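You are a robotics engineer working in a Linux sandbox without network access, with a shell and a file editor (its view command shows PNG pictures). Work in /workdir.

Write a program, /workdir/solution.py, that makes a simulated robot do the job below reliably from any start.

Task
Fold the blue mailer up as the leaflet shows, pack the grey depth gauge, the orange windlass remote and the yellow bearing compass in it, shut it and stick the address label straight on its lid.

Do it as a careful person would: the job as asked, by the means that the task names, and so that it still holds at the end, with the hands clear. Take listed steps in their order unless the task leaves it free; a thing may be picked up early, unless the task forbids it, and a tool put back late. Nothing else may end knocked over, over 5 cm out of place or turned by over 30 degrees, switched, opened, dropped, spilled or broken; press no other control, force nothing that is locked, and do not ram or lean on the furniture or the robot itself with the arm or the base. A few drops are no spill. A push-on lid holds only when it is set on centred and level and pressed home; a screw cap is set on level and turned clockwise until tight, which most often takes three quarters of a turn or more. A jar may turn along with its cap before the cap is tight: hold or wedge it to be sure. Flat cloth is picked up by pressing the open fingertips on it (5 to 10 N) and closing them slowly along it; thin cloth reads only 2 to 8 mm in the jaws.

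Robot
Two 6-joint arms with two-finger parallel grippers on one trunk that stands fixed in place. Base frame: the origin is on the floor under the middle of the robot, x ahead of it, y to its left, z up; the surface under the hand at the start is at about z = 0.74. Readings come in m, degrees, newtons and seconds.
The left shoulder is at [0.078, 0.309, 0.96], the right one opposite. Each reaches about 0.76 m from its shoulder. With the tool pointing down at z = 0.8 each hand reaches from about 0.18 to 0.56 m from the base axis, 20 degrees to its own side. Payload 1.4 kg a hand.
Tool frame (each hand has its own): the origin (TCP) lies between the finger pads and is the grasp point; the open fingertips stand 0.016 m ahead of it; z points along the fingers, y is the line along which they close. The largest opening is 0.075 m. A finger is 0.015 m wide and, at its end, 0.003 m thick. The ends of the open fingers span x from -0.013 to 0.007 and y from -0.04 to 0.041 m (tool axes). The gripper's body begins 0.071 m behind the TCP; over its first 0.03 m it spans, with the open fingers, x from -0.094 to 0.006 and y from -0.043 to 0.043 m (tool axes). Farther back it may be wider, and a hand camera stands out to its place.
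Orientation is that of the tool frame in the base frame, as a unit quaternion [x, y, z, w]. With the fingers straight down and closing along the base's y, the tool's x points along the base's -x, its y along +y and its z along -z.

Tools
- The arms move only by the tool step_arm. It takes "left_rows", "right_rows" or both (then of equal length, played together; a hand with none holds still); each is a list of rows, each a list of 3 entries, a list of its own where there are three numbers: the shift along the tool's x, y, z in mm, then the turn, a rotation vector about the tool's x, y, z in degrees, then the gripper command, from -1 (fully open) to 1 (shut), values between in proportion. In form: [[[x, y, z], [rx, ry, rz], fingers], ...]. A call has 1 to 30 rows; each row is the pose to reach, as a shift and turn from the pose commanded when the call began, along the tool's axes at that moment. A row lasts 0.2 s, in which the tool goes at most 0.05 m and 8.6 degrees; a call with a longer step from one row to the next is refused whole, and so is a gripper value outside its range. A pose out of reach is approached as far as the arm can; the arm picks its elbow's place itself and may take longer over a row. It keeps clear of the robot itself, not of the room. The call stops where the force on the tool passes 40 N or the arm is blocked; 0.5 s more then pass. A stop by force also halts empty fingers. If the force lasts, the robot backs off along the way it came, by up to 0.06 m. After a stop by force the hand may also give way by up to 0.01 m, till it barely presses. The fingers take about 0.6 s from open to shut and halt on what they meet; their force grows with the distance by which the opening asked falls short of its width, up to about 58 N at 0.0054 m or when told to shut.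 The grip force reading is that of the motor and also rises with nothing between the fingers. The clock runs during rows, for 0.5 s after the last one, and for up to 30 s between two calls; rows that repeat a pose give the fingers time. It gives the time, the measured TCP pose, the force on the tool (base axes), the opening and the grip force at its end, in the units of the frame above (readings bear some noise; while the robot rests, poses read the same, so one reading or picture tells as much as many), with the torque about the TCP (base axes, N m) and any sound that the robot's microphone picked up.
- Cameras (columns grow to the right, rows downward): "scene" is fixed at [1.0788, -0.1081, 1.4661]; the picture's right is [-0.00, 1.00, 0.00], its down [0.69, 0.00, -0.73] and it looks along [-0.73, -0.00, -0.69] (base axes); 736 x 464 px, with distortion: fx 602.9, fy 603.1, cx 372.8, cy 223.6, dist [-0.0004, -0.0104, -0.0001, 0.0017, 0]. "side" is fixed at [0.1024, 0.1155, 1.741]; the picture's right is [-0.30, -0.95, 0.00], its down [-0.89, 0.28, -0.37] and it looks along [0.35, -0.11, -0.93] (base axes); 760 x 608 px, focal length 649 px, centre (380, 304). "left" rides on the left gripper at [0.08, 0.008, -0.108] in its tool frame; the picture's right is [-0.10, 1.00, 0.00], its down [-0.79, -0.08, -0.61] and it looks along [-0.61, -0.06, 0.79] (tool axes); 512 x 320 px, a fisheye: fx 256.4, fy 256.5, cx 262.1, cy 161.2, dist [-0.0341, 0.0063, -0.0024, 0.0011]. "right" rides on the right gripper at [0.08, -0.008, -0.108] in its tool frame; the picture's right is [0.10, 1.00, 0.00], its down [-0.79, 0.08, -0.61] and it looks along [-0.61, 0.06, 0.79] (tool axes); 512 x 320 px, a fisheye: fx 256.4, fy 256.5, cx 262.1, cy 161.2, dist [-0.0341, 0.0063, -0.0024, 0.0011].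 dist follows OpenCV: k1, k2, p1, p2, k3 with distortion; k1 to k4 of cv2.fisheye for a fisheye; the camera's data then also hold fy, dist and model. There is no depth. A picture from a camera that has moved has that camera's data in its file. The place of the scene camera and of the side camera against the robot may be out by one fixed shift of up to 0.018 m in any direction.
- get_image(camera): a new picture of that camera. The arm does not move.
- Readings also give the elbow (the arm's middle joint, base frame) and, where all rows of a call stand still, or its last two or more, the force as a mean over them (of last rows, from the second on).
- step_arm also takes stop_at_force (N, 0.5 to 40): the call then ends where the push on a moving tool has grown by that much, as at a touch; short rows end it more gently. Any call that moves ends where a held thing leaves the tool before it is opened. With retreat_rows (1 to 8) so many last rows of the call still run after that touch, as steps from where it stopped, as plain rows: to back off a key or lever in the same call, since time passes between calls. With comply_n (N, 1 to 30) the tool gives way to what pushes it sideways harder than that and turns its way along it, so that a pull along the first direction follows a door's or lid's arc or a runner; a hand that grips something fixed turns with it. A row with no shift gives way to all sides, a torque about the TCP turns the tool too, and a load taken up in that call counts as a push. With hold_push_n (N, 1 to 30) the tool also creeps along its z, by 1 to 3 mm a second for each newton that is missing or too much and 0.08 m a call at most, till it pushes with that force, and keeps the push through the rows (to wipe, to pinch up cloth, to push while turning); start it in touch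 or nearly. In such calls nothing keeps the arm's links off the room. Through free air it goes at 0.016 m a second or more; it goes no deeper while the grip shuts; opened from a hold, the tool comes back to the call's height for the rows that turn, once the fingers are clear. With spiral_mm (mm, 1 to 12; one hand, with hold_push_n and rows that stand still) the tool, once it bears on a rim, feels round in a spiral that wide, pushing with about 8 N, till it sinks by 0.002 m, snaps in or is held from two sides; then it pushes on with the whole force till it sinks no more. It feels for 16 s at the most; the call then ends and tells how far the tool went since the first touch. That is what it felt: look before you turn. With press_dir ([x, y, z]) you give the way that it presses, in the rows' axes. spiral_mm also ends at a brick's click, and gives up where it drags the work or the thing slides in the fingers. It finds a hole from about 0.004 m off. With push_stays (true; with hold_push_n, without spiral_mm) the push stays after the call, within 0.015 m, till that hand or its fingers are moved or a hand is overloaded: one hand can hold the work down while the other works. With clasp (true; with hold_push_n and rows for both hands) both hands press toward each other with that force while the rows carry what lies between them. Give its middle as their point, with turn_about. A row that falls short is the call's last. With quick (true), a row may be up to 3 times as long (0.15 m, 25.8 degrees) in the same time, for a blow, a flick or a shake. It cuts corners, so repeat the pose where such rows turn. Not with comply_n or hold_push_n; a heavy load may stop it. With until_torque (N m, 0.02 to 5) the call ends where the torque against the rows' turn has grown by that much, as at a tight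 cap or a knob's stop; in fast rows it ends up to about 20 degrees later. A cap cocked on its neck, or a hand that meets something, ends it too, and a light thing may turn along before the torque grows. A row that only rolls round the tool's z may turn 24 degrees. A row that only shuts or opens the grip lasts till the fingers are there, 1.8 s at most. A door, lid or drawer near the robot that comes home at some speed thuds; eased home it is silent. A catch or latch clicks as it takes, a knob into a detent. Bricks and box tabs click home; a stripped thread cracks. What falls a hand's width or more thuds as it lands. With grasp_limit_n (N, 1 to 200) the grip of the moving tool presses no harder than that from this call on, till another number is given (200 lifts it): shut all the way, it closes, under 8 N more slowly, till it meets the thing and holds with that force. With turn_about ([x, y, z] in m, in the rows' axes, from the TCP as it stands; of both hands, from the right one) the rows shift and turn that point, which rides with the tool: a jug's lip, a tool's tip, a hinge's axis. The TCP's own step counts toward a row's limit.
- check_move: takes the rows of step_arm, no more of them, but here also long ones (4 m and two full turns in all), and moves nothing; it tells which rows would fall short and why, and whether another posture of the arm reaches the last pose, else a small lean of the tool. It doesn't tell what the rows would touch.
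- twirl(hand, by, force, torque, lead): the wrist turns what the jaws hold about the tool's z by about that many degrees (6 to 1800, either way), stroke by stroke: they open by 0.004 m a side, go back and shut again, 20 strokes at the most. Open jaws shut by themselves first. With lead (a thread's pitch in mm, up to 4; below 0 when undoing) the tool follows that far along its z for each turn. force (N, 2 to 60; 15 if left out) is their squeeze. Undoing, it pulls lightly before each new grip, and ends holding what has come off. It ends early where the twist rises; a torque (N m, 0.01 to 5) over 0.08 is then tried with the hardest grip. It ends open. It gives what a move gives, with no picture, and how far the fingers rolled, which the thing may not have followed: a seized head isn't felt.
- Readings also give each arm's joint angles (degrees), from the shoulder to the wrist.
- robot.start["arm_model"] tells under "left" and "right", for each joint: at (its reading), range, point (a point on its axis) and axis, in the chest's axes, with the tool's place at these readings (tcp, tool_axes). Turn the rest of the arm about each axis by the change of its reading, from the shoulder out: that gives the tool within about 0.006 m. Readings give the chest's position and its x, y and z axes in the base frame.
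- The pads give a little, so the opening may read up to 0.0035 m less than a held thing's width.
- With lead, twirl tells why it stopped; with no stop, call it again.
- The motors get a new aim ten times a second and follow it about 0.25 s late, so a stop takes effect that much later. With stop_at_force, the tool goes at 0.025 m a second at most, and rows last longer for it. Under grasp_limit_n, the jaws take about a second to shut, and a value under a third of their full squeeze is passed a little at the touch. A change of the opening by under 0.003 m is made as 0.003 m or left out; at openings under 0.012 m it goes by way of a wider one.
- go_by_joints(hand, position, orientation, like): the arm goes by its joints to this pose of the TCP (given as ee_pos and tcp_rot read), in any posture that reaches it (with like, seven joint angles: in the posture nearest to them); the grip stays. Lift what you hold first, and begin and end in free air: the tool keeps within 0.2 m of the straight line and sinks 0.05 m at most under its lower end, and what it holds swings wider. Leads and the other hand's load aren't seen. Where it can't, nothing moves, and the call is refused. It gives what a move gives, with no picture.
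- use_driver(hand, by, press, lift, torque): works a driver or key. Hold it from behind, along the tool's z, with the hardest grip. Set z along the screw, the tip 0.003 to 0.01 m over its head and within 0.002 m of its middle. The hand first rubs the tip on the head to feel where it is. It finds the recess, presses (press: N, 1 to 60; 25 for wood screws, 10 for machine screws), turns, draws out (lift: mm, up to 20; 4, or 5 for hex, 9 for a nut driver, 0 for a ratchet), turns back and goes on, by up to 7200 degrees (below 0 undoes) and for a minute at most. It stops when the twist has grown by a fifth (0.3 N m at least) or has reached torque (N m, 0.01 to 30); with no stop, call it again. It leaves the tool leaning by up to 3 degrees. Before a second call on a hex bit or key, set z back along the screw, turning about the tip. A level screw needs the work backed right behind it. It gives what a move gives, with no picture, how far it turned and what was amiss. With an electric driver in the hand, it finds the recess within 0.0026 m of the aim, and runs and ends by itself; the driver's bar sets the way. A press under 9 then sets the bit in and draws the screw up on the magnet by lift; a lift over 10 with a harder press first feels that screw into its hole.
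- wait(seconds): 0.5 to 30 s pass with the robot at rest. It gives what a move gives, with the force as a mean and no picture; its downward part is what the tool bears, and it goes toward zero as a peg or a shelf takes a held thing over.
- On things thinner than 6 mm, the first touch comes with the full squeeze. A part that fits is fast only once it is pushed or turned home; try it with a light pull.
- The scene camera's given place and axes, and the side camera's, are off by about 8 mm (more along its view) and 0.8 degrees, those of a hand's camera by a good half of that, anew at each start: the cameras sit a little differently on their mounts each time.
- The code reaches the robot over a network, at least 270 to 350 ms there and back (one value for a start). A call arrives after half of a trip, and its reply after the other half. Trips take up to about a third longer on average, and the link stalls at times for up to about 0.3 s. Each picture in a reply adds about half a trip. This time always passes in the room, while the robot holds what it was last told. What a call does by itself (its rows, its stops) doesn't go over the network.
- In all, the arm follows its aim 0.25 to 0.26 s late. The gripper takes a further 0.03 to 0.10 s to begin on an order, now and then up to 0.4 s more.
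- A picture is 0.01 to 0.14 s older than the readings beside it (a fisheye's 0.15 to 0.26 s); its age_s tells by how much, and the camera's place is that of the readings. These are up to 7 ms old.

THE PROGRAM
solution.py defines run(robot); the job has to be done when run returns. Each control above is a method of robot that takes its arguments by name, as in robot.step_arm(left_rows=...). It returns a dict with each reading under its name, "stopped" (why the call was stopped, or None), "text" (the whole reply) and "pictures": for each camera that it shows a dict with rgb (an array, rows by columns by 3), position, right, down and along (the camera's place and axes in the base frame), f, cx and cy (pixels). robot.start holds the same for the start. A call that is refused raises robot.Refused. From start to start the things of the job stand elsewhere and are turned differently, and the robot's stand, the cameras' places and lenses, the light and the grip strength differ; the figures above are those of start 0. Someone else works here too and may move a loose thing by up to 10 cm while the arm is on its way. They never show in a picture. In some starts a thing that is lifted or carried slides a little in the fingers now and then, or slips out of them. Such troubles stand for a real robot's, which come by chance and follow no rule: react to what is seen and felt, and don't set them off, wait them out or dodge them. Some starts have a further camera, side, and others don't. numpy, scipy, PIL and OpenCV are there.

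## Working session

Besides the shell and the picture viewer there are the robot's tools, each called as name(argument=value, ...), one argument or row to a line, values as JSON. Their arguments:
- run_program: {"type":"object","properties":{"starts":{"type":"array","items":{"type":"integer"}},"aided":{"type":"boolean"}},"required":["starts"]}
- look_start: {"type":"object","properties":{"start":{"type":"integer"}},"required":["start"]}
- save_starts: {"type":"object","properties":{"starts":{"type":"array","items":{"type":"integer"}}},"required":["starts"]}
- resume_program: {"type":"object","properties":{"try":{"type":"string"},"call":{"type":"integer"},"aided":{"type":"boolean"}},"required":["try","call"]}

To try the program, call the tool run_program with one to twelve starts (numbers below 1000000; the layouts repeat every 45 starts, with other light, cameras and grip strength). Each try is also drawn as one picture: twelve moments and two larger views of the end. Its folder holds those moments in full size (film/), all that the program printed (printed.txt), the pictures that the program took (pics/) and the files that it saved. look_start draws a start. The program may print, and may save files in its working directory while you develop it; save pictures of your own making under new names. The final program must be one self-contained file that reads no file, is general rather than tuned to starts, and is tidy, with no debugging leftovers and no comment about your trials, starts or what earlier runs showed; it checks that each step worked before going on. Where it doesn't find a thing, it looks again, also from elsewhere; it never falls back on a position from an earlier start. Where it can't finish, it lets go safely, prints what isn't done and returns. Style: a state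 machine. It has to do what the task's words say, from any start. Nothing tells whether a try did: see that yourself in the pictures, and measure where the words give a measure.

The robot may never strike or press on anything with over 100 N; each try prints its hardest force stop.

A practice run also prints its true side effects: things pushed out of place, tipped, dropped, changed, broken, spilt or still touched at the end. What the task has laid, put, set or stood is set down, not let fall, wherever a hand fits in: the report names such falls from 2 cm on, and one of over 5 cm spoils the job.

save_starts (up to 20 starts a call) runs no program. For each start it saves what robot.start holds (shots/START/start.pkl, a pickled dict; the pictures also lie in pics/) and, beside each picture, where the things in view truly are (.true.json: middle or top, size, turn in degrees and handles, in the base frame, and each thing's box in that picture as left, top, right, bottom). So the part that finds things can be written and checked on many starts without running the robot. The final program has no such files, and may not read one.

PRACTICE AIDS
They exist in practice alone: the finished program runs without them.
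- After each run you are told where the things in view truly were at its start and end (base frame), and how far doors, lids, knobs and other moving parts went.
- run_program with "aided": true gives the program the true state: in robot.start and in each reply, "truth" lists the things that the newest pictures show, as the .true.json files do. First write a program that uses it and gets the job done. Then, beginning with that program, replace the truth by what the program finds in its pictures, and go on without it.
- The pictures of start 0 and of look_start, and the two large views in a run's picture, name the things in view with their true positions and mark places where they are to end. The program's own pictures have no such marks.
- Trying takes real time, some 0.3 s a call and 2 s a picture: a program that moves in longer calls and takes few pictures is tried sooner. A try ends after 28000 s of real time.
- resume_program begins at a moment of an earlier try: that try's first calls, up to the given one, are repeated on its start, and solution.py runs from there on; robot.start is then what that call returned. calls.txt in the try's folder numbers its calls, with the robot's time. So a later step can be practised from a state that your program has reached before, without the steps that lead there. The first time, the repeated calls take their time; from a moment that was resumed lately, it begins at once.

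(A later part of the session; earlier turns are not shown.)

```bash
cd /workdir/dev; cat p42_room.py p50_work.py; cat t81.py; cat ed.py; cat mk.sh; cat z80_run.py
```

```text
# ---------------------------------------------------------------- keeping clear
# Margins are scaled so that 0 is a touch or a limit and 1 is comfortable.

BERTH = np.r_[np.clip(0.25 * (TIP - SHUT_HAND[:, 2]), 0.004, 0.012), np.full(sum(len(b) for _, b in ARM), 0.015)]
FINGERS, FINGERTIPS = np.flatnonzero(JAW), np.flatnonzero(SHUT_HAND[:, 2] > 0.005)
FAR = 0.03


def nearby(columns, corners):
    """The indices of the balls, given as rows of x, y, z and radius, that may be near the hull of the corners."""
    low, high = corners.min(0) - FAR, corners.max(0) + FAR
    near = np.flatnonzero(columns[2] - columns[3] < high[2])
    for k in (1, 0):
        near = near[abs(columns[k, near] - (low[k] + high[k]) / 2) - columns[3, near] < (high[k] - low[k]) / 2]
    return near


def clearance(balls, others):
    """The least gap between each of a stack of sets of balls and one other set."""
    if others.ndim > 2:
        return ball_gap(balls, others)
    columns = balls.reshape(-1, 4).T.astype(np.float32, order='C')
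    gaps = np.full(columns.shape[1], 2 * FAR)
    for radius in np.unique(others[:, 3]):
        centres = others[others[:, 3] == radius, :3].astype(np.float32)
        near = nearby(columns, np.vstack([centres - radius, centres + radius]))
        own = columns.take(near, 1)
        squares = (np.c_[-2 * centres, (centres ** 2).sum(1)] @ np.vstack([own[:3], np.ones_like(own[0])])).min(0)
        gaps[near] = np.minimum(gaps[near], np.sqrt(abs(squares + (own[:3] ** 2).sum(0))) - radius - own[3])
    return gaps.reshape(balls.shape[:-1]).min(-1)


def card_gaps(balls, frames, spared=()):
    """For each ball the gap to the nearest panel; the panels that are spared do not count for the fingers."""
    columns, corners = balls.reshape(-1, 4).T.copy(), carry(frames[LOOP_PANEL], LOOP_PLACE)
    gaps, index = np.full(columns.shape[1], FAR), nearby(columns, corners)
    columns, finger = columns.take(index, 1), index % balls.shape[-2] < len(FINGERS)
    for k, (name, m, bounds) in enumerate(zip(NAMES, frames, BOUNDS)):
        near = nearby(columns, corners[LOOP_PANEL == k])
        near = near[~finger[near]] if name in spared else near
        local = m[:3, :3].T @ (columns[:3].take(near, 1) - m[:3, 3:])
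        beside, above = (bounds[:, :2] @ local[:2] - bounds[:, 2:]).max(0), abs(local[2] - CARD / 2) - CARD / 2
        gap = np.hypot(np.maximum(beside, 0), np.maximum(above, 0)) - columns[3, near]
        gaps[index[near]] = np.minimum(gaps[index[near]], gap)
    return gaps.reshape(balls.shape[:-1])


class Posture:
    """An arm at some true joint angles: where it is, and where the robot's own guard takes it to be."""

    def __init__(self, arm, joints, opening, load=0, held=None):
        aim = arm.reading_at(joints) + load
        frames = arm.true.frames(joints)
        self.margin = (joint_margin(aim) - 1.5) / 10
        self.balls, self.told = arm_balls(frames, opening), arm_balls(arm.nominal.frames(aim), opening)
        self.held = None if held is None else moved_balls(frames[..., 6, :, :], held)

    def margin_to(self, other):
        gap = np.minimum(clearance(self.balls, other.balls) - 0.002, clearance(self.told, other.told) - 0.007)
        if self.held is not None:
            gap = np.minimum(gap, clearance(self.held, other.balls))
        return gap / 0.015


class Room:
    """What the arms must keep clear of: the table, the robot itself, and boxes around the things on the table."""

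    def __init__(self):
        self.boxes = {}

    def add(self, name, place, half):
        corners = np.array([(x, y, z) for x in (-1, 1) for y in (-1, 1) for z in (-1, 1)]) * half
        self.boxes[name] = (inverse(place), np.array(half), carry(place, corners))

    def remove(self, *names):
        for name in names:
            self.boxes.pop(name, None)

    def gaps(self, balls):
        """For each ball the gap to the nearest box."""
        flat = balls.reshape(-1, 4)
        columns, gaps = flat.T.copy(), np.minimum(box_gaps(flat, *BASE), FAR)
        for back, half, corners in self.boxes.values():
            near = nearby(columns, corners)
            gaps[near] = np.minimum(gaps[near], box_gaps(moved_balls(back, flat[near]), (0, 0, 0), half))
        return gaps.reshape(balls.shape[:-1])

    def margins(self, posture, card, other, touch=(), moved=np.eye(4)):
        """[..., 6]: margins to the joints' ends, the robot, the other arm, the things, the table and the (moved) card."""
        balls, told = posture.balls, posture.told[..., :HAND, :]
        own = np.minimum(box_gaps(told, *BASE), box_gaps(told, *TRUNK)).min(-1)
        own = np.minimum(own, ball_gap(told, posture.told[..., HAND:HAND + 6, :])) - 0.007
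        things, table = self.gaps(balls) - 0.002, balls[..., 2] - balls[..., 3] - TABLE
        panels = card_gaps(moved_balls(inverse(moved), balls), card, touch)
        if touch:
            table[..., FINGERTIPS] = panels[..., FINGERTIPS] = 1
        things, table, panels = ((gaps / BERTH).min(-1) for gaps in (things, table, panels))
        if posture.held is not None:
            held = posture.held
            things = np.minimum(things, self.gaps(held).min(-1) / 0.012)
            table = np.minimum(table, (held[..., 2] - held[..., 3] - TABLE).min(-1) / 0.012)
            panels = np.minimum(panels, card_gaps(held, card).min(-1) / 0.012)
        return vector(posture.margin, own / 0.012, 2 if other is None else posture.margin_to(other), things, table, panels)

    def route(self, arm, end, opening, card, other, held=None):
        """True joint angles to go through from where the arm is to end, or None."""
        def margin(joints):
            return self.margins(Posture(arm, joints, opening, held=held), card, other)[..., 1:].min(-1)

        ends = np.array([arm.joints_at(arm.goal), end])
        end_poses, end_margins = arm.true.tool(ends), margin(ends) - 0.15

        def clear(a, b):
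            joints = np.linspace(a, b, int(abs(b - a).sum() / 2.5) + 3)
            way, angle = apart(arm.true.tool(joints)[:, None], end_poses)
            return (margin(joints) > np.minimum((end_margins + 12 * way + 0.01 * angle).min(1), 1.3)).all()

        if clear(*ends):
            return [end]
        random = np.random.default_rng(0)
        trees = [[[ends[0]]], [[end]]]
        for attempt in range(400):
            own, facing = trees[attempt % 2], trees[1 - attempt % 2]
            branch = own[int(random.random() ** 2 * len(own))]
            pose = arm.true.tool(branch[-1])
            way = unit(random.normal(size=3) * min(1.0, attempt / 20) + Z - pose[:3, 2]) * random.uniform(0.03, 0.2)
            joints, stretch = arm.true.solve(shift(*way) @ pose)
            if len(branch) > 1:
                joints[3:] += random.random() ** 2 * (facing[0][0] - joints)[3:]
            joints = np.clip(joints, JOINT_LOW + 10, JOINT_HIGH - 10)
            if stretch < 3 or not clear(branch[-1], joints):
                continue
            own.append(branch + [joints])
            for far in sorted(facing, key=lambda b: abs(b[-1] - joints).sum())[:3]:
                if clear(joints, far[-1]):
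                    path = own[-1] + far[::-1]
                    return (path[::-1] if attempt % 2 else path)[1:]
        return None


def optimise(rate, low, high, random, count=240, rounds=5):
    """The best of many tries within the bounds; rate gives the score of each row of a stack of them."""
    low, high = np.array(low, float), np.array(high, float)
    tries = random.uniform(low, high, (2 * count, len(low)))
    scores = rate(tries)
    for k in range(rounds):
        best = np.argsort(-scores)[:max(4, 30 >> k)]
        noise = random.normal(size=(count, len(low))) * (high - low) * 0.16 * 0.65 ** k
        new = np.clip(tries[random.choice(best, count)] + noise * (random.random(noise.shape) < 0.7), low, high)
        tries, scores = np.vstack([tries[best], new]), np.r_[scores[best], rate(new)]
    return tries[scores.argmax()], scores.max()


# ---------------------------------------------------------------- moving about and watching the mailer

MOST_LAG = 0.145  # an arm that gives way farther than this under a load counts as blocked


def level_doubt(place, metres, degrees):
    return free_twists(place[:3, 3], (metres, metres, 0), (0, 0, degrees))


def merit(margins, liking):
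    least = margins.min(-1)
    return np.minimum(least, 0.9) + 0.3 * np.clip(margins, -3, 1.6).mean(-1) + liking * np.clip(least + 0.5, 0, 1)


class Manoeuvre:
    """Named lists of steps, and further margins and a liking by which to choose among such manoeuvres.

    snug is by how much less than the usual margin it may come near the card.
    """

    def __init__(self, margins=(), liking=0.0, snug=0.0, **parts):
        self.parts, self.margins, self.liking, self.snug = parts, margins, liking, snug

    def __getitem__(self, name):
        return self.parts[name]

    @property
    def steps(self):
        """The steps that are to be checked for room."""
        return [step for part in self.parts.values() for step in part if step.card is not None]


class Errand:
    """What a hand is to do: build makes the manoeuvre from numbers within bounds, for the things as then known."""

    def __init__(self, hand, build, bounds, numbers=None, margin=None):
        self.hand, self.build, self.bounds, self.numbers, self.margin = hand, build, bounds, numbers, margin

    def __call__(self):
        return self.build(*self.numbers)


class Workplace:
    """The robot, the room and the mailer as they are known, and the ways to move among them and look again."""

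    def __init__(self, robot):
        self.motion = Motion(robot)
        self.arms = self.motion.arms
        self.eyes = Eyes(self.motion)
        self.room = Room()
        self.random = np.random.default_rng(0)
        self.mailer = None
        self.locked = []  # the side walls whose tabs are home

    def posture(self, hand):
        arm = self.arms[hand]
        return Posture(arm, arm.joints_at(arm.goal), max(arm.opening, arm.grip), arm.load)

    def sweep(self, errand, around=None):
        """All the room that an arm takes on an errand, as one posture; or else only so much room around its fingers."""
        arm, steps = self.arms[errand.hand], errand().steps
        posture = Posture(arm, np.array([arm.true.solve(step.pose)[0] for step in steps]),
                          np.array([step.opening for step in steps]))
        keep = [0] if around else np.r_[0:len(FINGERS):3, len(FINGERS):posture.balls.shape[1]]
        posture.balls, posture.told = (balls[:, keep].reshape(-1, 4) + (0, 0, 0, around or 0) for balls in (posture.balls, posture.told))
        return posture

    def margins(self, hand, manoeuvre, other=None, moved=np.eye(4)):
        """[try, margin]: the least margins of a stack of manoeuvres, were they moved along with the mailer."""
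        arm, steps = self.arms[hand], [step.moved(moved) for step in manoeuvre.steps]
        solved = [arm.true.solve(step.pose) for step in steps]
        reach = np.min([np.minimum(joint_margin(joints) + 4, stretch - 3) for joints, stretch in solved], 0) / 10
        least = np.full(reach.shape + (6,), 2.0)
        least[:, 0] = reach
        near = reach >= min(0, np.median(reach))
        least[~near, 1:], moved = -3, np.broadcast_to(moved, reach.shape + (4, 4))[near]
        for step, (joints, _) in zip(steps, solved):
            load = step.yielding(arm.true.frames(joints))
            posture = Posture(arm, joints[near], np.broadcast_to(step.opening, reach.shape)[near], load[near])
            least[near] = np.minimum(least[near], self.room.margins(posture, step.card.frames(), other, step.touch, moved))
            if load.any():
                lag = size(arm.true.tool(joints + load)[..., :3, 3] - step.pose[..., :3, 3])
                least[:, 0] = np.minimum(least[:, 0], (MOST_LAG - lag) / 0.035)
        least[:, 5] += manoeuvre.snug
        return np.column_stack([least] + [np.broadcast_to(margin, reach.shape) for margin in manoeuvre.margins])

    def plan(self, errand, other=None):
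        """The errand with its best numbers and its least margin; other is the posture to keep clear of."""
        def rate(tries):
            manoeuvre = errand.build(*tries.T)
            return merit(self.margins(errand.hand, manoeuvre, other), manoeuvre.liking)

        best = optimise(rate, *zip(*errand.bounds), self.random)[0]
        return Errand(errand.hand, errand.build, errand.bounds, best,
                      self.margins(errand.hand, errand.build(*best[:, None]), other).min())

    def travel(self, hand, pose, opening, held=None, settle=True):
        """Takes a hand through free air to a pose; held is what it carries, as balls in the tool's frame."""
        arm = self.arms[hand]
        if arm.adrift:
            self.motion.anchor(hand)
        if arm.grip > opening + 0.01:
            self.motion.move(hand, Step(arm.meant, opening))
        way, angle = apart(arm.meant, pose)
        if way > 0.12 or angle > 25:
            arm.seen = np.zeros(6)
        route = self.room.route(arm, arm.true.solve(pose)[0], max(opening, arm.opening), self.mailer.frames(),
                                self.posture(OTHER[hand]), held)
        if route is None:
            raise Setback(f'no free way for the {hand} hand')
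        self.motion.move(hand, [Step(arm.true.tool(joints), opening) for joints in route])
        if settle:
            self.motion.settle([hand])

    @staticmethod
    def berth(hand):
        """Where a hand waits, its camera toward the mailer."""
        return frame(leaning(-70 * SIDE[hand], 0, -10), (0.31, 0.36 * SIDE[hand], 0.97))

    def parked(self, hand):
        return Posture(self.arms[hand], self.arms[hand].true.solve(self.berth(hand))[0], OPEN)

    def park(self, hand):
        arm = self.arms[hand]
        if apart(arm.meant, self.berth(hand))[0] > 0.02:
            self.travel(hand, self.berth(hand), arm.grip if arm.grip > 0.005 else 0.02, settle=False)

    def gaze(self, hand, point, worth):
        """A view from where a hand's camera looks at a point, if there is room; worth rates the views that it could have."""
        arm, opening = self.arms[hand], 0.02
        yaw, about_x, about_y, distance, off = self.random.uniform((-180, -50, -50, 0.19, 12), (180, 50, 40, 0.36, 42), (2000, 5)).T
        rotation = leaning(yaw, about_x, about_y)
        way = turned(rotation, turned(turn(Y, -off), Z))
        poses = tool_at(rotation, point - scaled(way, distance), CAMERA)
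        margins = self.margins(hand, Manoeuvre(hover=[Step(poses, opening, card=self.mailer)]), self.posture(OTHER[hand])).min(1)
        poses = poses[(margins > 1.2) & (way[:, 2] < -0.4)][:50]
        if len(poses):
            ways = abs(arm.true.solve(poses)[0] - arm.joints).sum(1)
            best = np.argmax([worth(view) for view in self.eyes.imagine(hand, poses, opening)] * (1 - ways / 1500))
            self.travel(hand, poses[best], opening, settle=False)
        return self.eyes.view(hand)

    def behold(self, hand, point, bearing=-Z, radius=0.05):
        """A free view of what lies round a point, if it can be along the given bearing."""
        card, ring = self.mailer.frames(), point + 0.005 * Z + radius * np.vstack([turned(turn(Z, np.arange(0, 360, 45)), X), 0 * X])

        def worth(view):
            seen = view.shows(view.project(ring), 20) & ~view.hidden(ring) & (first_hits(card, view.eye, ring)[0] > 0.995)
            return (2 + unit(point - view.eye) @ bearing) * (0.1 + seen.mean())

        return self.gaze(hand, point, worth)

    def look(self, views, metres=0.003, degrees=1.0, doubts=(), ranges=()):
        """Fits the mailer to the views. It is taken to be that near to where it was, and its folds within their doubts;
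        but it may have been moved farther, and the folds that have ranges may be anywhere within them."""
        fast = [name for side in self.locked for name in wall_parts(side) + ears_of(side) + ['front', 'back']]
        doubts = dict.fromkeys(NAMES[1:], 0.7) | dict.fromkeys(fast, 0.0) | dict.fromkeys(ranges, 7) | dict(doubts)

        def fitted(mailer, wider=1.0):
            return Fit(mailer, views, level_doubt(mailer.place, wider * metres, wider * degrees), doubts)

        fit = fitted(self.mailer)
        if fit.quality < 0.6:
            other = fitted(seek(views, self.mailer, 0.12, 40, {}, self.random), 2)
            fit = other if other.quality > fit.quality + 0.1 else fit

        def better(other):
            """Whether another fit matches clearly more edges and covers no less of the blue."""
            return other.score > fit.score + 20 and np.diff(coverage(views, [fit.mailer, other.mailer]))[0] > -0.0002

        if len(ranges) > 1 and not all(fit.shows(name) for name in ranges):
            other = fitted(seek(views, fit.mailer, 0.003, 1, ranges, self.random))
            fit = other if better(other) else fit
        for name, (low, high) in dict(ranges).items():
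            for angle in np.linspace(low + 4, high - 4, 2 + int((high - low) / 22)):
                if abs(angle - fit.mailer.folds[name]) > 9:
                    other = fitted(fit.mailer.folded({name: angle}))
                    if other.shows(name) and low - 5 < other.mailer.folds[name] < high + 5 and better(other):
                        fit = other
        if fit.quality < 0.35:
            raise Setback('the mailer is not where it was')
        self.eyes.learn(fit)
        self.mailer = fit.mailer.folded({name: self.mailer.folds[name] for name in ranges if not fit.shows(name)})
        return fit

    def measure(self, hands, ranges):
        """Finds the angles of creases within their ranges, from further places where the first views do not tell."""
        views = self.eyes.views(hands[0], 'scene')
        for attempt in range(2 + len(ranges)):
            fit = self.look(views, 0.005, 2, ranges=ranges)
            unclear = [name for name in ranges if not fit.shows(name)]
            if not unclear or attempt > len(ranges):
                return unclear
            name, frames = unclear[attempt % len(unclear)], self.mailer.frames()
            flap = Flap(self.mailer, name)
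            views.append(self.gaze(hands[attempt % len(hands)], flap.point(flap.middle, flap.length / 2), lambda view: (
                insight(view, frames, name) * min(min(size(view.eye - old.eye), 0.15) for old in views))))

    def sights_of(self, hand, count):
        """Joint angles from which a hand's camera looks at the blank."""
        yaw, about_x, about_y, u, v, height = self.random.uniform(
            (-180, -45, -40, -0.08, -0.06, 0.18), (180, 45, 35, 0.16, 0.14, 0.3), (60 * count, 6)).T
        rotation = leaning(yaw, about_x, about_y)
        gaze = turned(rotation, (-0.61, 0, 0.79))
        eye = carry(self.mailer.place, vector(u, SIDE[hand] * v, 0)) + scaled(gaze, height / gaze[:, 2])
        joints, stretch = self.arms[hand].true.solve(tool_at(rotation, eye, CAMERA))
        good = (gaze[:, 2] < -0.6) & (rotation[:, 2, 2] < -0.6) & (np.minimum(joint_margin(joints), stretch) > 8)
        return joints[good][:count]

    def next_sights(self, seen):
        """For both hands at once: the sights most unlike those so far that a straight move leads to."""
        card, choices = self.mailer.frames(), []
        starts = {hand: arm.joints_at(arm.goal) for hand, arm in self.arms.items()}
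        for pair in zip(*(self.sights_of(hand, 400) for hand in SIDE)):
            ends = dict(zip(SIDE, pair))
            postures = {hand: Posture(self.arms[hand], np.linspace(starts[hand], ends[hand], 16), OPEN) for hand in SIDE}
            margins = np.min([self.room.margins(postures[hand], card, postures[OTHER[hand]])[:, 1:].min(1)
                              for hand in SIDE], 0)
            if margins[-1] > 1.6 and margins.min() > min(1.6, margins[0] - 0.1):
                novelty = sum(min([80.0] + [size(ends[hand] - old[hand]) for old in seen]) for hand in SIDE)
                choices.append((novelty - 0.25 * max(abs(ends[hand] - starts[hand]).sum() for hand in SIDE), ends))
                if len(choices) == 6:
                    break
        if not choices:
            raise Setback('no free place to look at the blank from')
        return max(choices, key=lambda choice: choice[0])[1]

    def find_blank(self):
        """Finds the flat blank with the fixed cameras, and keeps the hands well away from what stands round it."""
        views = self.eyes.views(*self.eyes.fixed)
        place = search(views, BLANK, TABLE, 0.006, 4)[0]
        fit = Fit(Mailer(place), views, level_doubt(place, 0.012, 2.5), {})
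        if fit.quality < 0.35:
            raise Setback('the flat mailer is not to be seen')
        self.mailer, middle = fit.mailer, on_table(spot_of(fit.mailer.place) * (1, 1, 0))
        self.room.add('leaflet', middle @ shift(0.32, 0, 0) @ LEAFLET_BOX, (0.1, 0.35, 0.16))
        self.room.add('board', middle, (0.5, 0.2, 0.015))
        self.room.add('basket', middle @ shift(0.15, 0.5, 0), (0.35, 0.32, 0.1))
        self.room.add('feeder', middle @ shift(0.15, -0.42, 0), (0.35, 0.26, 0.09))

    def calibrate(self):
        """Looks at the flat blank from many sides with both hands, to learn where the hands truly are."""
        before, seen, views = self.eyes.view('scene'), [], []
        for _ in range(8):
            seen.append(self.next_sights(seen))
            try:
                self.motion.play({hand: [Step(arm.true.tool(seen[-1][hand]), OPEN)] * 2 for hand, arm in self.arms.items()},
                                 speed=0.035)
            except Setback:
                for hand in SIDE:
                    self.motion.anchor(hand)
            views += self.eyes.views(*SIDE)
        for hand in SIDE:
            self.park(hand)
        views += self.eyes.views(*self.eyes.fixed)
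        first, after = Fit(self.mailer, [before], np.zeros((6, 0)), {}, rounds=11).views[0], copy.copy(self.eyes.last['scene'])
        after.pose, after.slack = first.pose, first.slack[:, :0]
        fit = Fit(self.mailer, [after], level_doubt(self.mailer.place, 0.02, 4), {}, rounds=11)
        way, angle = apart(self.mailer.place, fit.mailer.place)
        if len(fit.matched) > 30 and (way > 0.005 or angle > 1.5 or fit.quality < 0.35):
            raise Setback('the blank has moved')
        self.mailer = Mailer(self.eyes.calibrate(self.mailer.place, views + [before]))
from lib import *
import sys
def near_edge(views,show=None):
    xs,ys=np.arange(0.04,0.4,0.002),np.arange(-0.6,0.5,0.01)
    steps=[]
    for v in views:
        grid=vector(xs[:,None],ys,TABLE)
        m=v.from_above(v.evidence(['wood'],GREYS+('teal',)),TABLE,xs,ys)*~v.hidden(grid.reshape(-1,3)).reshape(grid.shape[:2])
        if show is not None: show.append(np.repeat(np.uint8(127+127*m[::-1,::-1,None]),3,2).repeat(2,1))
        steps.append((np.maximum(m[6:],0)*np.maximum(-m[:-6],0)).sum(1))
    s=np.convolve(np.sum(steps,0),np.ones(5),'same')/5
    k=s.argmax(); other=s[abs(np.arange(len(s))-k)>8].max()
    return xs[k+3],s[k],other
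ims=[]
for run in sorted(glob.glob('/workdir/runs/07[01]_start*')):
    r=os.path.basename(run); L=logs(r); cp=pickle.load(open(run+'/cp.pkl','rb'))
    a=[n for n,(s,_) in cp.items() if s=='find the things'][-1]; b=[n for n,(s,_) in cp.items() if s=='crease the flaps'][0]
    V=[replay(l)[1] for l in L if a<l['n']<=b][:6]
    bk=[t['centre'] for l in L for t in l['truth'] or [] if 'basket' in t['name']]
    sh=[]
    print(r,''.join(v.camera[0] for v in V),'true %.3f'%(bk[0][0]-0.41 if bk else 0),np.round(near_edge(V,sh),3),np.round(near_edge([v for v in V if v.camera=='scene']),3),np.round(near_edge([v for v in V if v.camera in SIDE]),3))
    ims.append(sh[0])
tile(ims,6)
def sub(f,a,b):
    s=open(f).read(); assert s.count(a)==1,(f,a,s.count(a)); open(f,'w').write(s.replace(a,b))
def cut(f,a,b,new=''):
    s=open(f).read(); assert s.count(a)==1,(f,a,s.count(a)); i=s.index(a); k=s.index(b,i) if b else len(s); open(f,'w').write(s[:i]+new+s[k:])
#!/bin/bash
cd /workdir/dev; cat p[0-9][0-9]_*.py "$@" > ../solution.py; python3 -m py_compile ../solution.py; date


def run(robot):
    job, state, visits, upset = Job(robot), 'survey', dict.fromkeys(STATES, 0), False
    while state != 'done':
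        work, patience = STATES[state]
        visits[state] += 1
        if visits[state] > patience:
            job.give_up()
            print(f'Stopped at "{state}". Not done: {", ".join(job.left_to_do()) or "nothing"}.')
            return
        try:
            if upset:
                job.recover()
            state, upset = work(job), False
        except Setback as setback:
            print(f'Setback at "{state}": {setback}')
            upset = True
    print('The mailer is folded, packed, shut and labelled.')
```

```bash
cd /workdir/dev; cat p60_hands.py
```

```text
# ---------------------------------------------------------------- choosing hands and places, and doing the folds

ROOMY, TIGHT = 0.7, 0.45
EITHER = (-1, 1)
ANY_LEAN = [(-180, 180), (-50, 50), (-45, 45)]
BACK_EAR_GRIP = [(0.08, 0.115), (0.02, 0.047), (-90, 120), EITHER]
WALL_GRIP = [(-0.042, 0.03), (0.022, 0.045), (-46, 46), EITHER]
FRONT_GRIP = [(-0.08, 0.08), (0.022, 0.04), (-46, 46), EITHER]
ANY_PUSH = [(0.016, 0.022)] + 2 * [(-180, 180), (-58, 58), (-45, 45)]
INNER_GRIP = [(-0.045, 0.045), (0.025, 0.052), (-100, 100), EITHER]
ROLL = [(-0.03, 0.025), (-45, 10), (14, 30)]
SEAT = [(-0.02, 0.02), EITHER, (-25, 25), (-14, 14), (0.004, 0.05)]


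def card_balls(mailer):
    """The mailer's cut edges as balls in its own frame."""
    index = np.flatnonzero(SAMPLE_CUT & ~SAMPLE_SLIT)[::2]
    points = carry(mailer.at(np.eye(4)).frames()[SAMPLE_PANEL[index]], vector(*SAMPLE_PLACE[index].T, CARD / 2))
    return vector(*points.T, CARD / 2)


def hands_for(name):
    """Both hands, first the one on that panel's side."""
    return ('left', 'right') if name.startswith('left') else ('right', 'left')


def either(hands, build, bounds):
    """The options to do one errand with one of these hands."""
    return [[Errand(hand, build, bounds)] for hand in hands]


class Hands(Workplace):
    """Plans manoeuvres and carries them out.

    An option is a list of errands: the first is to be done now, the others must be possible at the same place.
    """

    def __init__(self, robot):
        super().__init__(robot)
        self.wish = None        # the spot where the mailer had best lie
        self.cramped = False    # whether the last errand found no room, so that another spot is to be tried
        self.unsure = {}        # ranges of the folds that were worked on and are not yet measured
        self.letting_go = None  # the hand that helps with one errand, and its steps to leave the mailer
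        self.hoist = None       # the hand that holds the back wall up, its step to do so, and its steps to leave
        self.carrier = None     # the hand that carries an item or the label

    def free_hands(self, first='left'):
        busy = self.hoist[0] if self.hoist else self.carrier
        return [hand for hand in (first, OTHER[first]) if hand != busy]

    def states_of(self, worker):
        """A function that gives the states through which a worker takes the mailer, wherever that then lies."""
        folds = [step.card.folds for step in worker().steps][::-2]
        return lambda: [self.mailer] + [self.mailer.folded(state) for state in folds[::-1]]

    def bearing_down(self, press=15):
        """Makes the errands on which the other hand could hold the mailer still for a worker."""
        def hold(worker):
            pushes, states, hand = worker().steps, self.states_of(worker), OTHER[worker.hand]
            if not self.locked:
                return [Errand(hand, lambda *p: bear_down(states(), pushes, press, *p), [
                    (-0.05, 0.06 if self.mailer.folds['back'] > 3 else 0.24), (-0.16, 0.16), (-180, 180), (-40, 40), (0.035, 0.07)])]
            side = hand if hand in self.locked else self.locked[0]
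            return [Errand(hand, lambda *p: wall_grip(states(), side, 12, *p), WALL_GRIP),
                    Errand(hand, lambda *p: wall_grip(states(), 'front', 10, *p), FRONT_GRIP)][:len(self.locked)]
        return hold

    def roomiest(self, errands, other, enough=ROOMY):
        """The plan for the first of the errands that has room, else the best one."""
        plans = []
        for errand in errands:
            plans.append(self.plan(errand, other))
            if plans[-1].margin > enough:
                break
        return max(plans, key=lambda plan: plan.margin)

    def team(self, errand, hold):
        """The least margin and the plans of a worker and its helper, who take turns to make room for each other."""
        teams, other = [], None
        for attempt in range(3):
            worker = self.plan(errand, other)
            if worker.margin < 0 and other is None:
                return worker.margin, worker, None
            helper = self.roomiest(hold(worker), self.sweep(worker))
            teams.append((min(worker.margin, helper.margin), worker, helper))
            if helper.margin > min(teams[0][1].margin - 0.01, ROOMY) and worker.margin > min(teams[0][1].margin - 0.15, ROOMY):
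                break
            other = self.sweep(self.roomiest(hold(worker), self.sweep(worker, 0.08)) if attempt == 0 else helper)
        return max(teams, key=lambda team: team[0])

    def choose(self, options, hold=None):
        """The least margin, the errand and the helper's errand of the first option that has room, else of the best."""
        best = (-np.inf,)
        for errand, *others in options:
            if hold:
                margin, worker, helper = self.team(errand, hold)
            else:
                worker, helper = self.plan(errand, self.parked(OTHER[errand.hand])), None
                margin = worker.margin
            margin = min([margin] + [self.plan(other).margin for other in others if margin > 0])
            best = max(best, (margin, worker, helper), key=lambda choice: choice[0])
            if margin > ROOMY:
                break
        return best

    def station(self, errands):
        """The errands' least margin with the mailer at the spot that suits them best, and that spot."""
        balls, back, start = card_balls(self.mailer), inverse(self.mailer.place), spot_of(self.mailer.place)
        cuts = np.cumsum([3] + [len(errand.bounds) for errand in errands[:-1]])
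        lack = min(self.room.gaps(moved_balls(self.mailer.place, balls)).min(), 0)

        def margins(tries):
            spots, *numbers = np.split(tries, cuts, 1)
            places, halfway = on_table(spots), on_table((spots + start) / 2)
            return np.column_stack(
                [self.room.gaps(moved_balls(places, balls)).min(1) / 0.008,
                 (self.room.gaps(moved_balls(halfway, balls)).min(1) - lack) / 0.008 + 1.5]
                + [self.margins(errand.hand, errand.build(*own.T), None, places @ back) for errand, own in zip(errands, numbers)])

        wish = self.wish + self.cramped * self.random.uniform(-1, 1, 3) * (0.04, 0.05, 25)
        bounds = [(0.26, 0.44), (wish[1] - 0.12, wish[1] + 0.1), (-55, 35)]
        best = optimise(lambda tries: merit(margins(tries), -size((tries[:, :3] - wish) / (0.15, 0.5, 80))),
                        *zip(*bounds + [bound for errand in errands for bound in errand.bounds]), self.random, 360, 8)[0]
        return margins(best[None]).min(), best[:3]

    def way_to(self, spot):
        """Places through which the mailer can slide to a spot, or None."""
        balls, start, share = card_balls(self.mailer), spot_of(self.mailer.place), np.linspace(0, 1, 13)[:, None]

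        def places(bends):
            bulge = bends[..., None, :3] * (1 - share) + bends[..., None, 3:] * share
            return on_table(start + share * (spot - start) + 4 * share * (1 - share) * bulge * (0.05, 0.05, 20))

        ends = self.room.gaps(moved_balls(on_table([start, spot]), balls)).min(1)
        wanted = np.minimum(0.006, np.minimum(ends[0] + 0.01 * share, ends[1] + 0.01 * (1 - share)))[:, 0]

        def lack(bends):
            return np.maximum(wanted - self.room.gaps(moved_balls(places(bends), balls)).min(-1), 0).max(-1)

        bends = np.zeros(6)
        if lack(bends) > 0.001:
            bends = optimise(lambda tries: -lack(tries) - 0.0005 * size(tries), [-1] * 6, [1] * 6, self.random, 60, 6)[0]
        return list(places(bends)[2::2]) if lack(bends) < 0.005 else None

    def handles(self):
        """The standing flaps by which the mailer can be slid before it has a finished wall."""
        return [side + ' back ear' for side in ('right', 'left') if 65 < self.mailer.folds[side + ' back ear'] < 110]

    def slide(self, spot):
        """Slides the mailer to a spot, by a finished wall or else by a standing ear; tells whether it could.

        A back wall that is half up is held a little higher on the way: were it bent back, the lid would tip the blank over.
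        """
        way = self.way_to(spot)
        if way is None:
            return False

        def states():
            back = self.mailer.folds['back']
            led = self.mailer.folded({'back': back + 6 * (20 < back < 70)})
            raised = [led.at(shift(0, 0, 0.002) @ place) for place in [self.mailer.place] + way]
            return [self.mailer] + raised + [self.mailer.at(way[-1])]

        options = [option for side in self.locked for option in either(
            hands_for(side), lambda *p, side=side: wall_grip(states(), side, 0, *p), WALL_GRIP)]
        options = options or [option for name in self.handles() for option in either(
            hands_for(name), lambda *p, name=name: crank(self.mailer, name, [name], states(), [], 0, *p), BACK_EAR_GRIP)]
        margin, worker, _ = self.choose(options)
        if margin < 0.15:
            return False
        self.park(OTHER[worker.hand])
        steps = self.arrive(worker)
        self.grasp(worker.hand, steps)
        self.motion.move(worker.hand, steps['work'][:-1], speed=0.012, rate=3)
        self.motion.settle([worker.hand])
        self.mailer = steps['work'][-1].card
        self.motion.move(worker.hand, steps['work'][-1:] + steps['leave'], speed=0.015, slips=3)
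        self.look(self.eyes.views(worker.hand, 'scene'), 0.007, 3)
        return True

    def prepare(self, options, hold=None):
        """Plans an errand and its helper, if need be after sliding the mailer to where there is room for them."""
        margin, worker, helper = self.choose(options, hold)
        if margin < TIGHT and (self.locked or self.handles()) and self.mailer.folds['lid'] < 60:
            stations = []
            for errands in 3 * options:
                stations.append(self.station(errands))
                if max(stations, key=lambda station: station[0])[0] > (ROOMY if len(stations) < len(options) else TIGHT):
                    break
            for better, spot in sorted(stations, key=lambda station: -station[0]):
                if better > margin + 0.1 and self.slide(spot):
                    margin, worker, helper = self.choose(options, hold)
                    break
        self.cramped = margin < 0.05
        if self.cramped:
            raise Setback('there is no room for the hands')
        return worker, helper

    def arrive(self, errand, doubts=(), held=None):
        """Takes a hand to the start of its errand, looks at the mailer again, and gives the manoeuvre."""
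        first, before = errand()['hover'][0], self.mailer.place
        self.travel(errand.hand, first.pose, first.told, held)
        self.look(self.eyes.views(errand.hand, 'scene'), doubts=doubts)
        way, angle = apart(before, self.mailer.place)
        if way > 0.012 or angle > 5:
            raise Setback('the mailer has moved')
        steps = errand()
        self.motion.move(errand.hand, steps['hover'])
        self.motion.settle([errand.hand])
        return steps

    def grasp(self, hand, steps, force=25, thinnest=0.001):
        self.motion.move(hand, steps['enter'], speed=0.012)
        for limit in sorted({25, force}) if steps['shut'] else ():
            self.motion.move(hand, steps['shut'], grasp_limit_n=limit)
            if self.arms[hand].opening < thinnest:
                raise Setback('the fingers hold nothing')

    def begin(self, options, hold=None, doubts=()):
        """Plans one of the options, sets the helper on if it has one, and takes the worker to its start."""
        if self.hoist:
            worker = self.roomiest([errand for errand, *_ in options if errand.hand != self.hoist[0]], self.posture(self.hoist[0]))
            if worker.margin < 0.05:
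                self.cramped = True
                raise Setback('there is no room beside the hand that holds the back wall')
            return worker, self.arrive(worker, doubts)
        worker, helper = self.prepare(options, hold)
        self.park(worker.hand if helper else OTHER[worker.hand])
        if helper:
            steps = self.arrive(helper)
            self.grasp(helper.hand, steps)
            self.motion.move(helper.hand, steps['work'][-1], speed=0.008)
            self.letting_go = helper.hand, steps['leave']
        return worker, self.arrive(worker, doubts)

    def let_go(self):
        if self.letting_go:
            (hand, steps), self.letting_go = self.letting_go, None
            self.motion.move(hand, steps, speed=0.015, slips=3)

    def lower_hoist(self):
        if self.hoist:
            (hand, _, steps), self.hoist = self.hoist, None
            self.letting_go = hand, steps
        self.let_go()

    def verify(self, hand, expected):
        """Lets go of the mailer and measures the folds that were worked on."""
        self.mailer = self.mailer.folded(expected)
        self.let_go()
        self.measure(self.free_hands(hand), self.unsure)
        self.unsure = {}

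    def withdraw(self, hand):
        """Frees a hand from whatever it was doing, far enough for its fingers to be clear of a wall between them."""
        arm, card = self.arms[hand], self.mailer.frames()
        pose, squeezing = arm.pose, arm.grip < arm.opening - 0.0008
        opening = min(arm.opening + 0.018, OPEN) if squeezing else arm.opening

        def margin(tool):
            joints, stretch = arm.true.solve(tool)
            margins = self.room.margins(Posture(arm, joints, opening), card, self.posture(OTHER[hand]))
            return min(margins.min(), stretch / 5, 1.3)

        if squeezing or arm.load.any() or margin(pose) < 1.3 or carry(pose, (0, 0, TIP))[2] < TABLE + 0.075:
            ways = [length * unit(Z * up - pose[:3, 2]) for length in (0.08, 0.045) for up in (0, 0.6, 3)]
            away = max((shift(*way) @ pose for way in ways), key=margin)
            self.motion.move(hand, [Step(pose, opening)] * 3 + [Step(away, opening)], speed=0.012, slips=3, grasp_limit_n=200)

    def recover(self):
        """After a setback: takes the hands away and looks how things stand."""
        if self.mailer is None:
            return
        helper, self.letting_go = self.letting_go and self.letting_go[0], None
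        if self.hoist and (self.cramped or self.arms[self.hoist[0]].opening < 0.001):
            helper, self.hoist = self.hoist[0], None
            self.unsure['back'] = (30, 90)
        if self.hoist:
            self.motion.move(*self.hoist[:2], speed=0.008, slips=3)
        free = self.free_hands(OTHER[helper or 'right'])
        for hand in free:
            self.withdraw(hand)
        for hand in free:
            self.park(hand)
        if self.eyes.calibrated:
            middle = carry(self.mailer.place, 0.03 * Z)
            self.look([self.behold(free[self.random.integers(len(free))], middle), self.eyes.view('scene')], 0.01, 4,
                      ranges=self.unsure)
            self.measure(free, self.unsure)
            self.unsure = {}

    def pinch(self, name, along):
        """Creases a flat flap, so that its edge stands off the table."""
        worker, steps = self.begin(self.pinching(name, along))
        hand, rest = worker.hand, self.mailer.folds[name]
        self.unsure = {name: (0, 40)}
        self.motion.move(hand, steps['land'], speed=0.006)
        self.motion.move(hand, steps['squeeze'], grasp_limit_n=8)
        for part in (steps['lift'][:4], steps['lift'][4:]):
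            self.motion.move(hand, part, grasp_limit_n=8, rate=3)
        caught = self.arms[hand].opening > 1.5 * steps['lift'][0].told
        self.motion.wait(10 if caught else 0.5)
        self.motion.move(hand, steps['leave'], grasp_limit_n=200, slips=3)
        self.verify(hand, {name: 0.6 * (rest + worker.numbers[3]) - 7 if caught else rest})

    def pinching(self, name, along):
        return either(hands_for(name), lambda *p: edge_pinch(self.mailer, name, *p), [along, EITHER, (-35, 35), (31, 50)])

    def push_over(self, name, along, top, press):
        """Pushes a creased flap far over, so that it springs back to upright."""
        def states():
            angles = [angle for angle in (35, 55, 75, 95, 115, 130, 139) if self.mailer.folds[name] + 5 < angle < top - 3]
            return [self.mailer] + [self.mailer.folded({name: angle}) for angle in angles + [top, 0.595 * top]]

        worker, steps = self.begin(either(hands_for(name), lambda *p: push(states(), name, name, *p), [along] + ANY_PUSH),
                                   self.bearing_down(press), {name: 3})
        hand, ears = worker.hand, [side + ' front ear' for side in SIDE if name == 'front']
        self.unsure = {name: (0, 105)} | dict.fromkeys(ears, (-25, -5))
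        self.motion.move(hand, steps['enter'], speed=0.012)
        boost = self.motion.bear(hand, steps['fold'], speed=0.008)
        self.motion.follow({hand: [steps['fold'][-1].boosted(boost)]}, speed=0.008)
        self.motion.wait(12)
        self.motion.move(hand, [step.boosted(min(boost, 1)) for step in steps['leave']], speed=0.015)
        self.verify(hand, {name: 0.595 * top} | dict.fromkeys(ears, -14))

    def cranking(self, name, crease, tops, bounds, hands, end=None, gap=0.022):
        """The options to crank a crease by a flap. A flap that leads another crease is held a little farther in,
        because card that is bent back does not spring back."""
        def build(top, *grip):
            mailer = self.mailer.folded({name: self.mailer.folds[name] + 7 * (name != crease)})
            return stroke(mailer, name, crease, top, springs_to(top) if end is None else end, 5 * (name != crease), *grip, gap=gap)

        return [option for top in tops for option in either(hands, lambda *p, top=top: build(top, *p), bounds)]

    def crank_over(self, crease, options, doubts, force=200):
        worker, steps = self.begin(options, self.bearing_down(), doubts)
        hand, top = worker.hand, steps['work'][-1].card.folds[crease]
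        self.grasp(hand, steps, force)
        rest = self.mailer.folds[crease]
        self.unsure = {crease: (min(rest, top) - 10, max(rest, 0.6 * top) + 6)}
        self.motion.move(hand, steps['work'])
        self.motion.wait(10)
        self.motion.move(hand, steps['ease'] + steps['leave'], speed=0.02, slips=3)
        self.verify(hand, {crease: top if top < rest else max(0.59 * top - (7 if crease == 'back' else 2), rest)})

    def squeeze_over(self, name, top):
        """Folds a wing far over against the lid, so that it springs back to square."""
        def build(*p):
            return squeeze([self.mailer] + bending(self.mailer, {name: top}, {name: springs_to(top)}), name, *p)

        worker, steps = self.begin(either(hands_for(name), build, [(0.185, 0.215), (0.04, 0.048), (-75, 75), (0, 25), EITHER]),
                                   self.bearing_down(), {name: 3, 'lid': 3})
        hand, count = worker.hand, 1 + int(np.argmax([step.card.folds[name] for step in steps['fold']]))
        self.unsure = {name: (30, 110)}
        self.motion.move(hand, steps['enter'], speed=0.012)
        self.motion.move(hand, steps['fold'][:count], speed=0.008, slips=3, grasp_limit_n=200)
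        self.motion.wait(10)
        self.motion.move(hand, steps['fold'][count:] + steps['leave'], speed=0.012, slips=3)
        self.verify(hand, {name: 0.58 * top})

    def raising(self, side, folds=()):
        def states():
            mailer = self.mailer.folded(dict(folds))
            rest = np.array([mailer.folds[name] for name in wall_parts(side)])
            bends = [(angle, rest[1] + 5 * give, rest[2] + 11 * give) for angle, give in
                     ((7, 0.4), (18, 0.8), (32, 1), (48, 1), (64, 1), (80, 1), (88, 1)) if angle > rest[0] + 4]
            return [mailer] + [mailer.folded(dict(zip(wall_parts(side), bend))) for bend in bends + [(48, *rest[1:])]]

        return Errand(side, lambda *p: push(states(), side + ' inner', side + ' outer', *p), [(-0.035, 0.035)] + ANY_PUSH)

    def rolling(self, side, folds=()):
        return Errand(side, lambda *p: roll(self.mailer.folded(dict(folds)), side, *p), ROLL)

    def raise_side(self, side):
        """Creases a side wall by pushing its inner wall up."""
        outer, top, inner = wall_parts(side)
        steps = self.begin([[self.raising(side)]], self.bearing_down(), {inner: 3})[1]
        self.unsure = {outer: (0, 70), inner: (0, 80)}
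        self.motion.move(side, steps['enter'], speed=0.012)
        self.motion.move(side, steps['fold'], speed=0.008)
        self.motion.wait(4)
        self.motion.move(side, steps['leave'], speed=0.015)
        self.verify(side, {outer: 45, inner: self.mailer.folds[inner] + 2})

    def roll_side(self, side):
        outer, top, inner = wall_parts(side)
        steps = self.begin([[self.rolling(side)]], self.bearing_down(), {outer: 3, inner: 3})[1]
        self.unsure, clicks = {outer: (30, 90), inner: (10, 110)}, self.motion.clicks
        self.motion.move(side, steps['enter'] + steps['bend'][:3], speed=0.01, grasp_limit_n=200)
        self.motion.follow({side: steps['bend'][3:]}, 0.004, speed=0.006, slips=3)
        self.mailer = self.mailer.folded({top: 54})
        self.motion.follow({side: steps['comb']}, 0.004, speed=0.006, slips=3)
        self.motion.wait(8)
        self.motion.follow({side: steps['squeeze']}, 0.003, speed=0.004, slips=3)
        for again, light in (([], 6), ([(steps['again'], 6)], 11)):
            for part, force in again + [(steps['shut'][:2], 50), (steps['shut'][2:], 50)] + [([step] * 2, light) for step in steps['drag']]:
                if self.motion.clicks == clicks:
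                    self.motion.move(side, part, speed=0.002, slips=3, grasp_limit_n=force)
        self.motion.move(side, steps['leave'], speed=0.012, slips=3, grasp_limit_n=200)
        self.check_lock(side, clicks)

    def seat_side(self, side):
        clicks, options = self.motion.clicks, either(hands_for(side), lambda *p: seat(self.mailer, side, *p), SEAT)
        worker, steps = self.begin(options, doubts={side + ' outer': 2})
        self.unsure = {side + ' outer': (30, 90), side + ' inner': (10, 110)}
        self.motion.move(worker.hand, steps['enter'], speed=0.008)
        for step in steps['work']:
            self.motion.move(worker.hand, [step] * 2, speed=0.003)
        self.motion.move(worker.hand, steps['leave'], speed=0.01)
        self.check_lock(side, clicks)

    def check_lock(self, side, clicks):
        """Takes a wall as locked if its tabs have clicked, and else measures how it stands."""
        standing = dict(zip(wall_parts(side), (90, 82, 98)))
        if self.motion.clicks == clicks:
            self.verify(side, standing)
            if self.mailer.folds[side + ' outer'] < 82:
                self.mailer = self.mailer.folded({side + ' top': 54, side + ' inner': 62})
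            return
        self.locked.append(side)
        self.unsure = {}
        self.mailer = self.mailer.folded(standing | dict.fromkeys(ears_of(side), 90) | {'front': 88.5, 'back': 89})
        self.lower_hoist()
        self.look(self.eyes.views(*SIDE, 'scene'), 0.008, 4, {'lid': 3})
```

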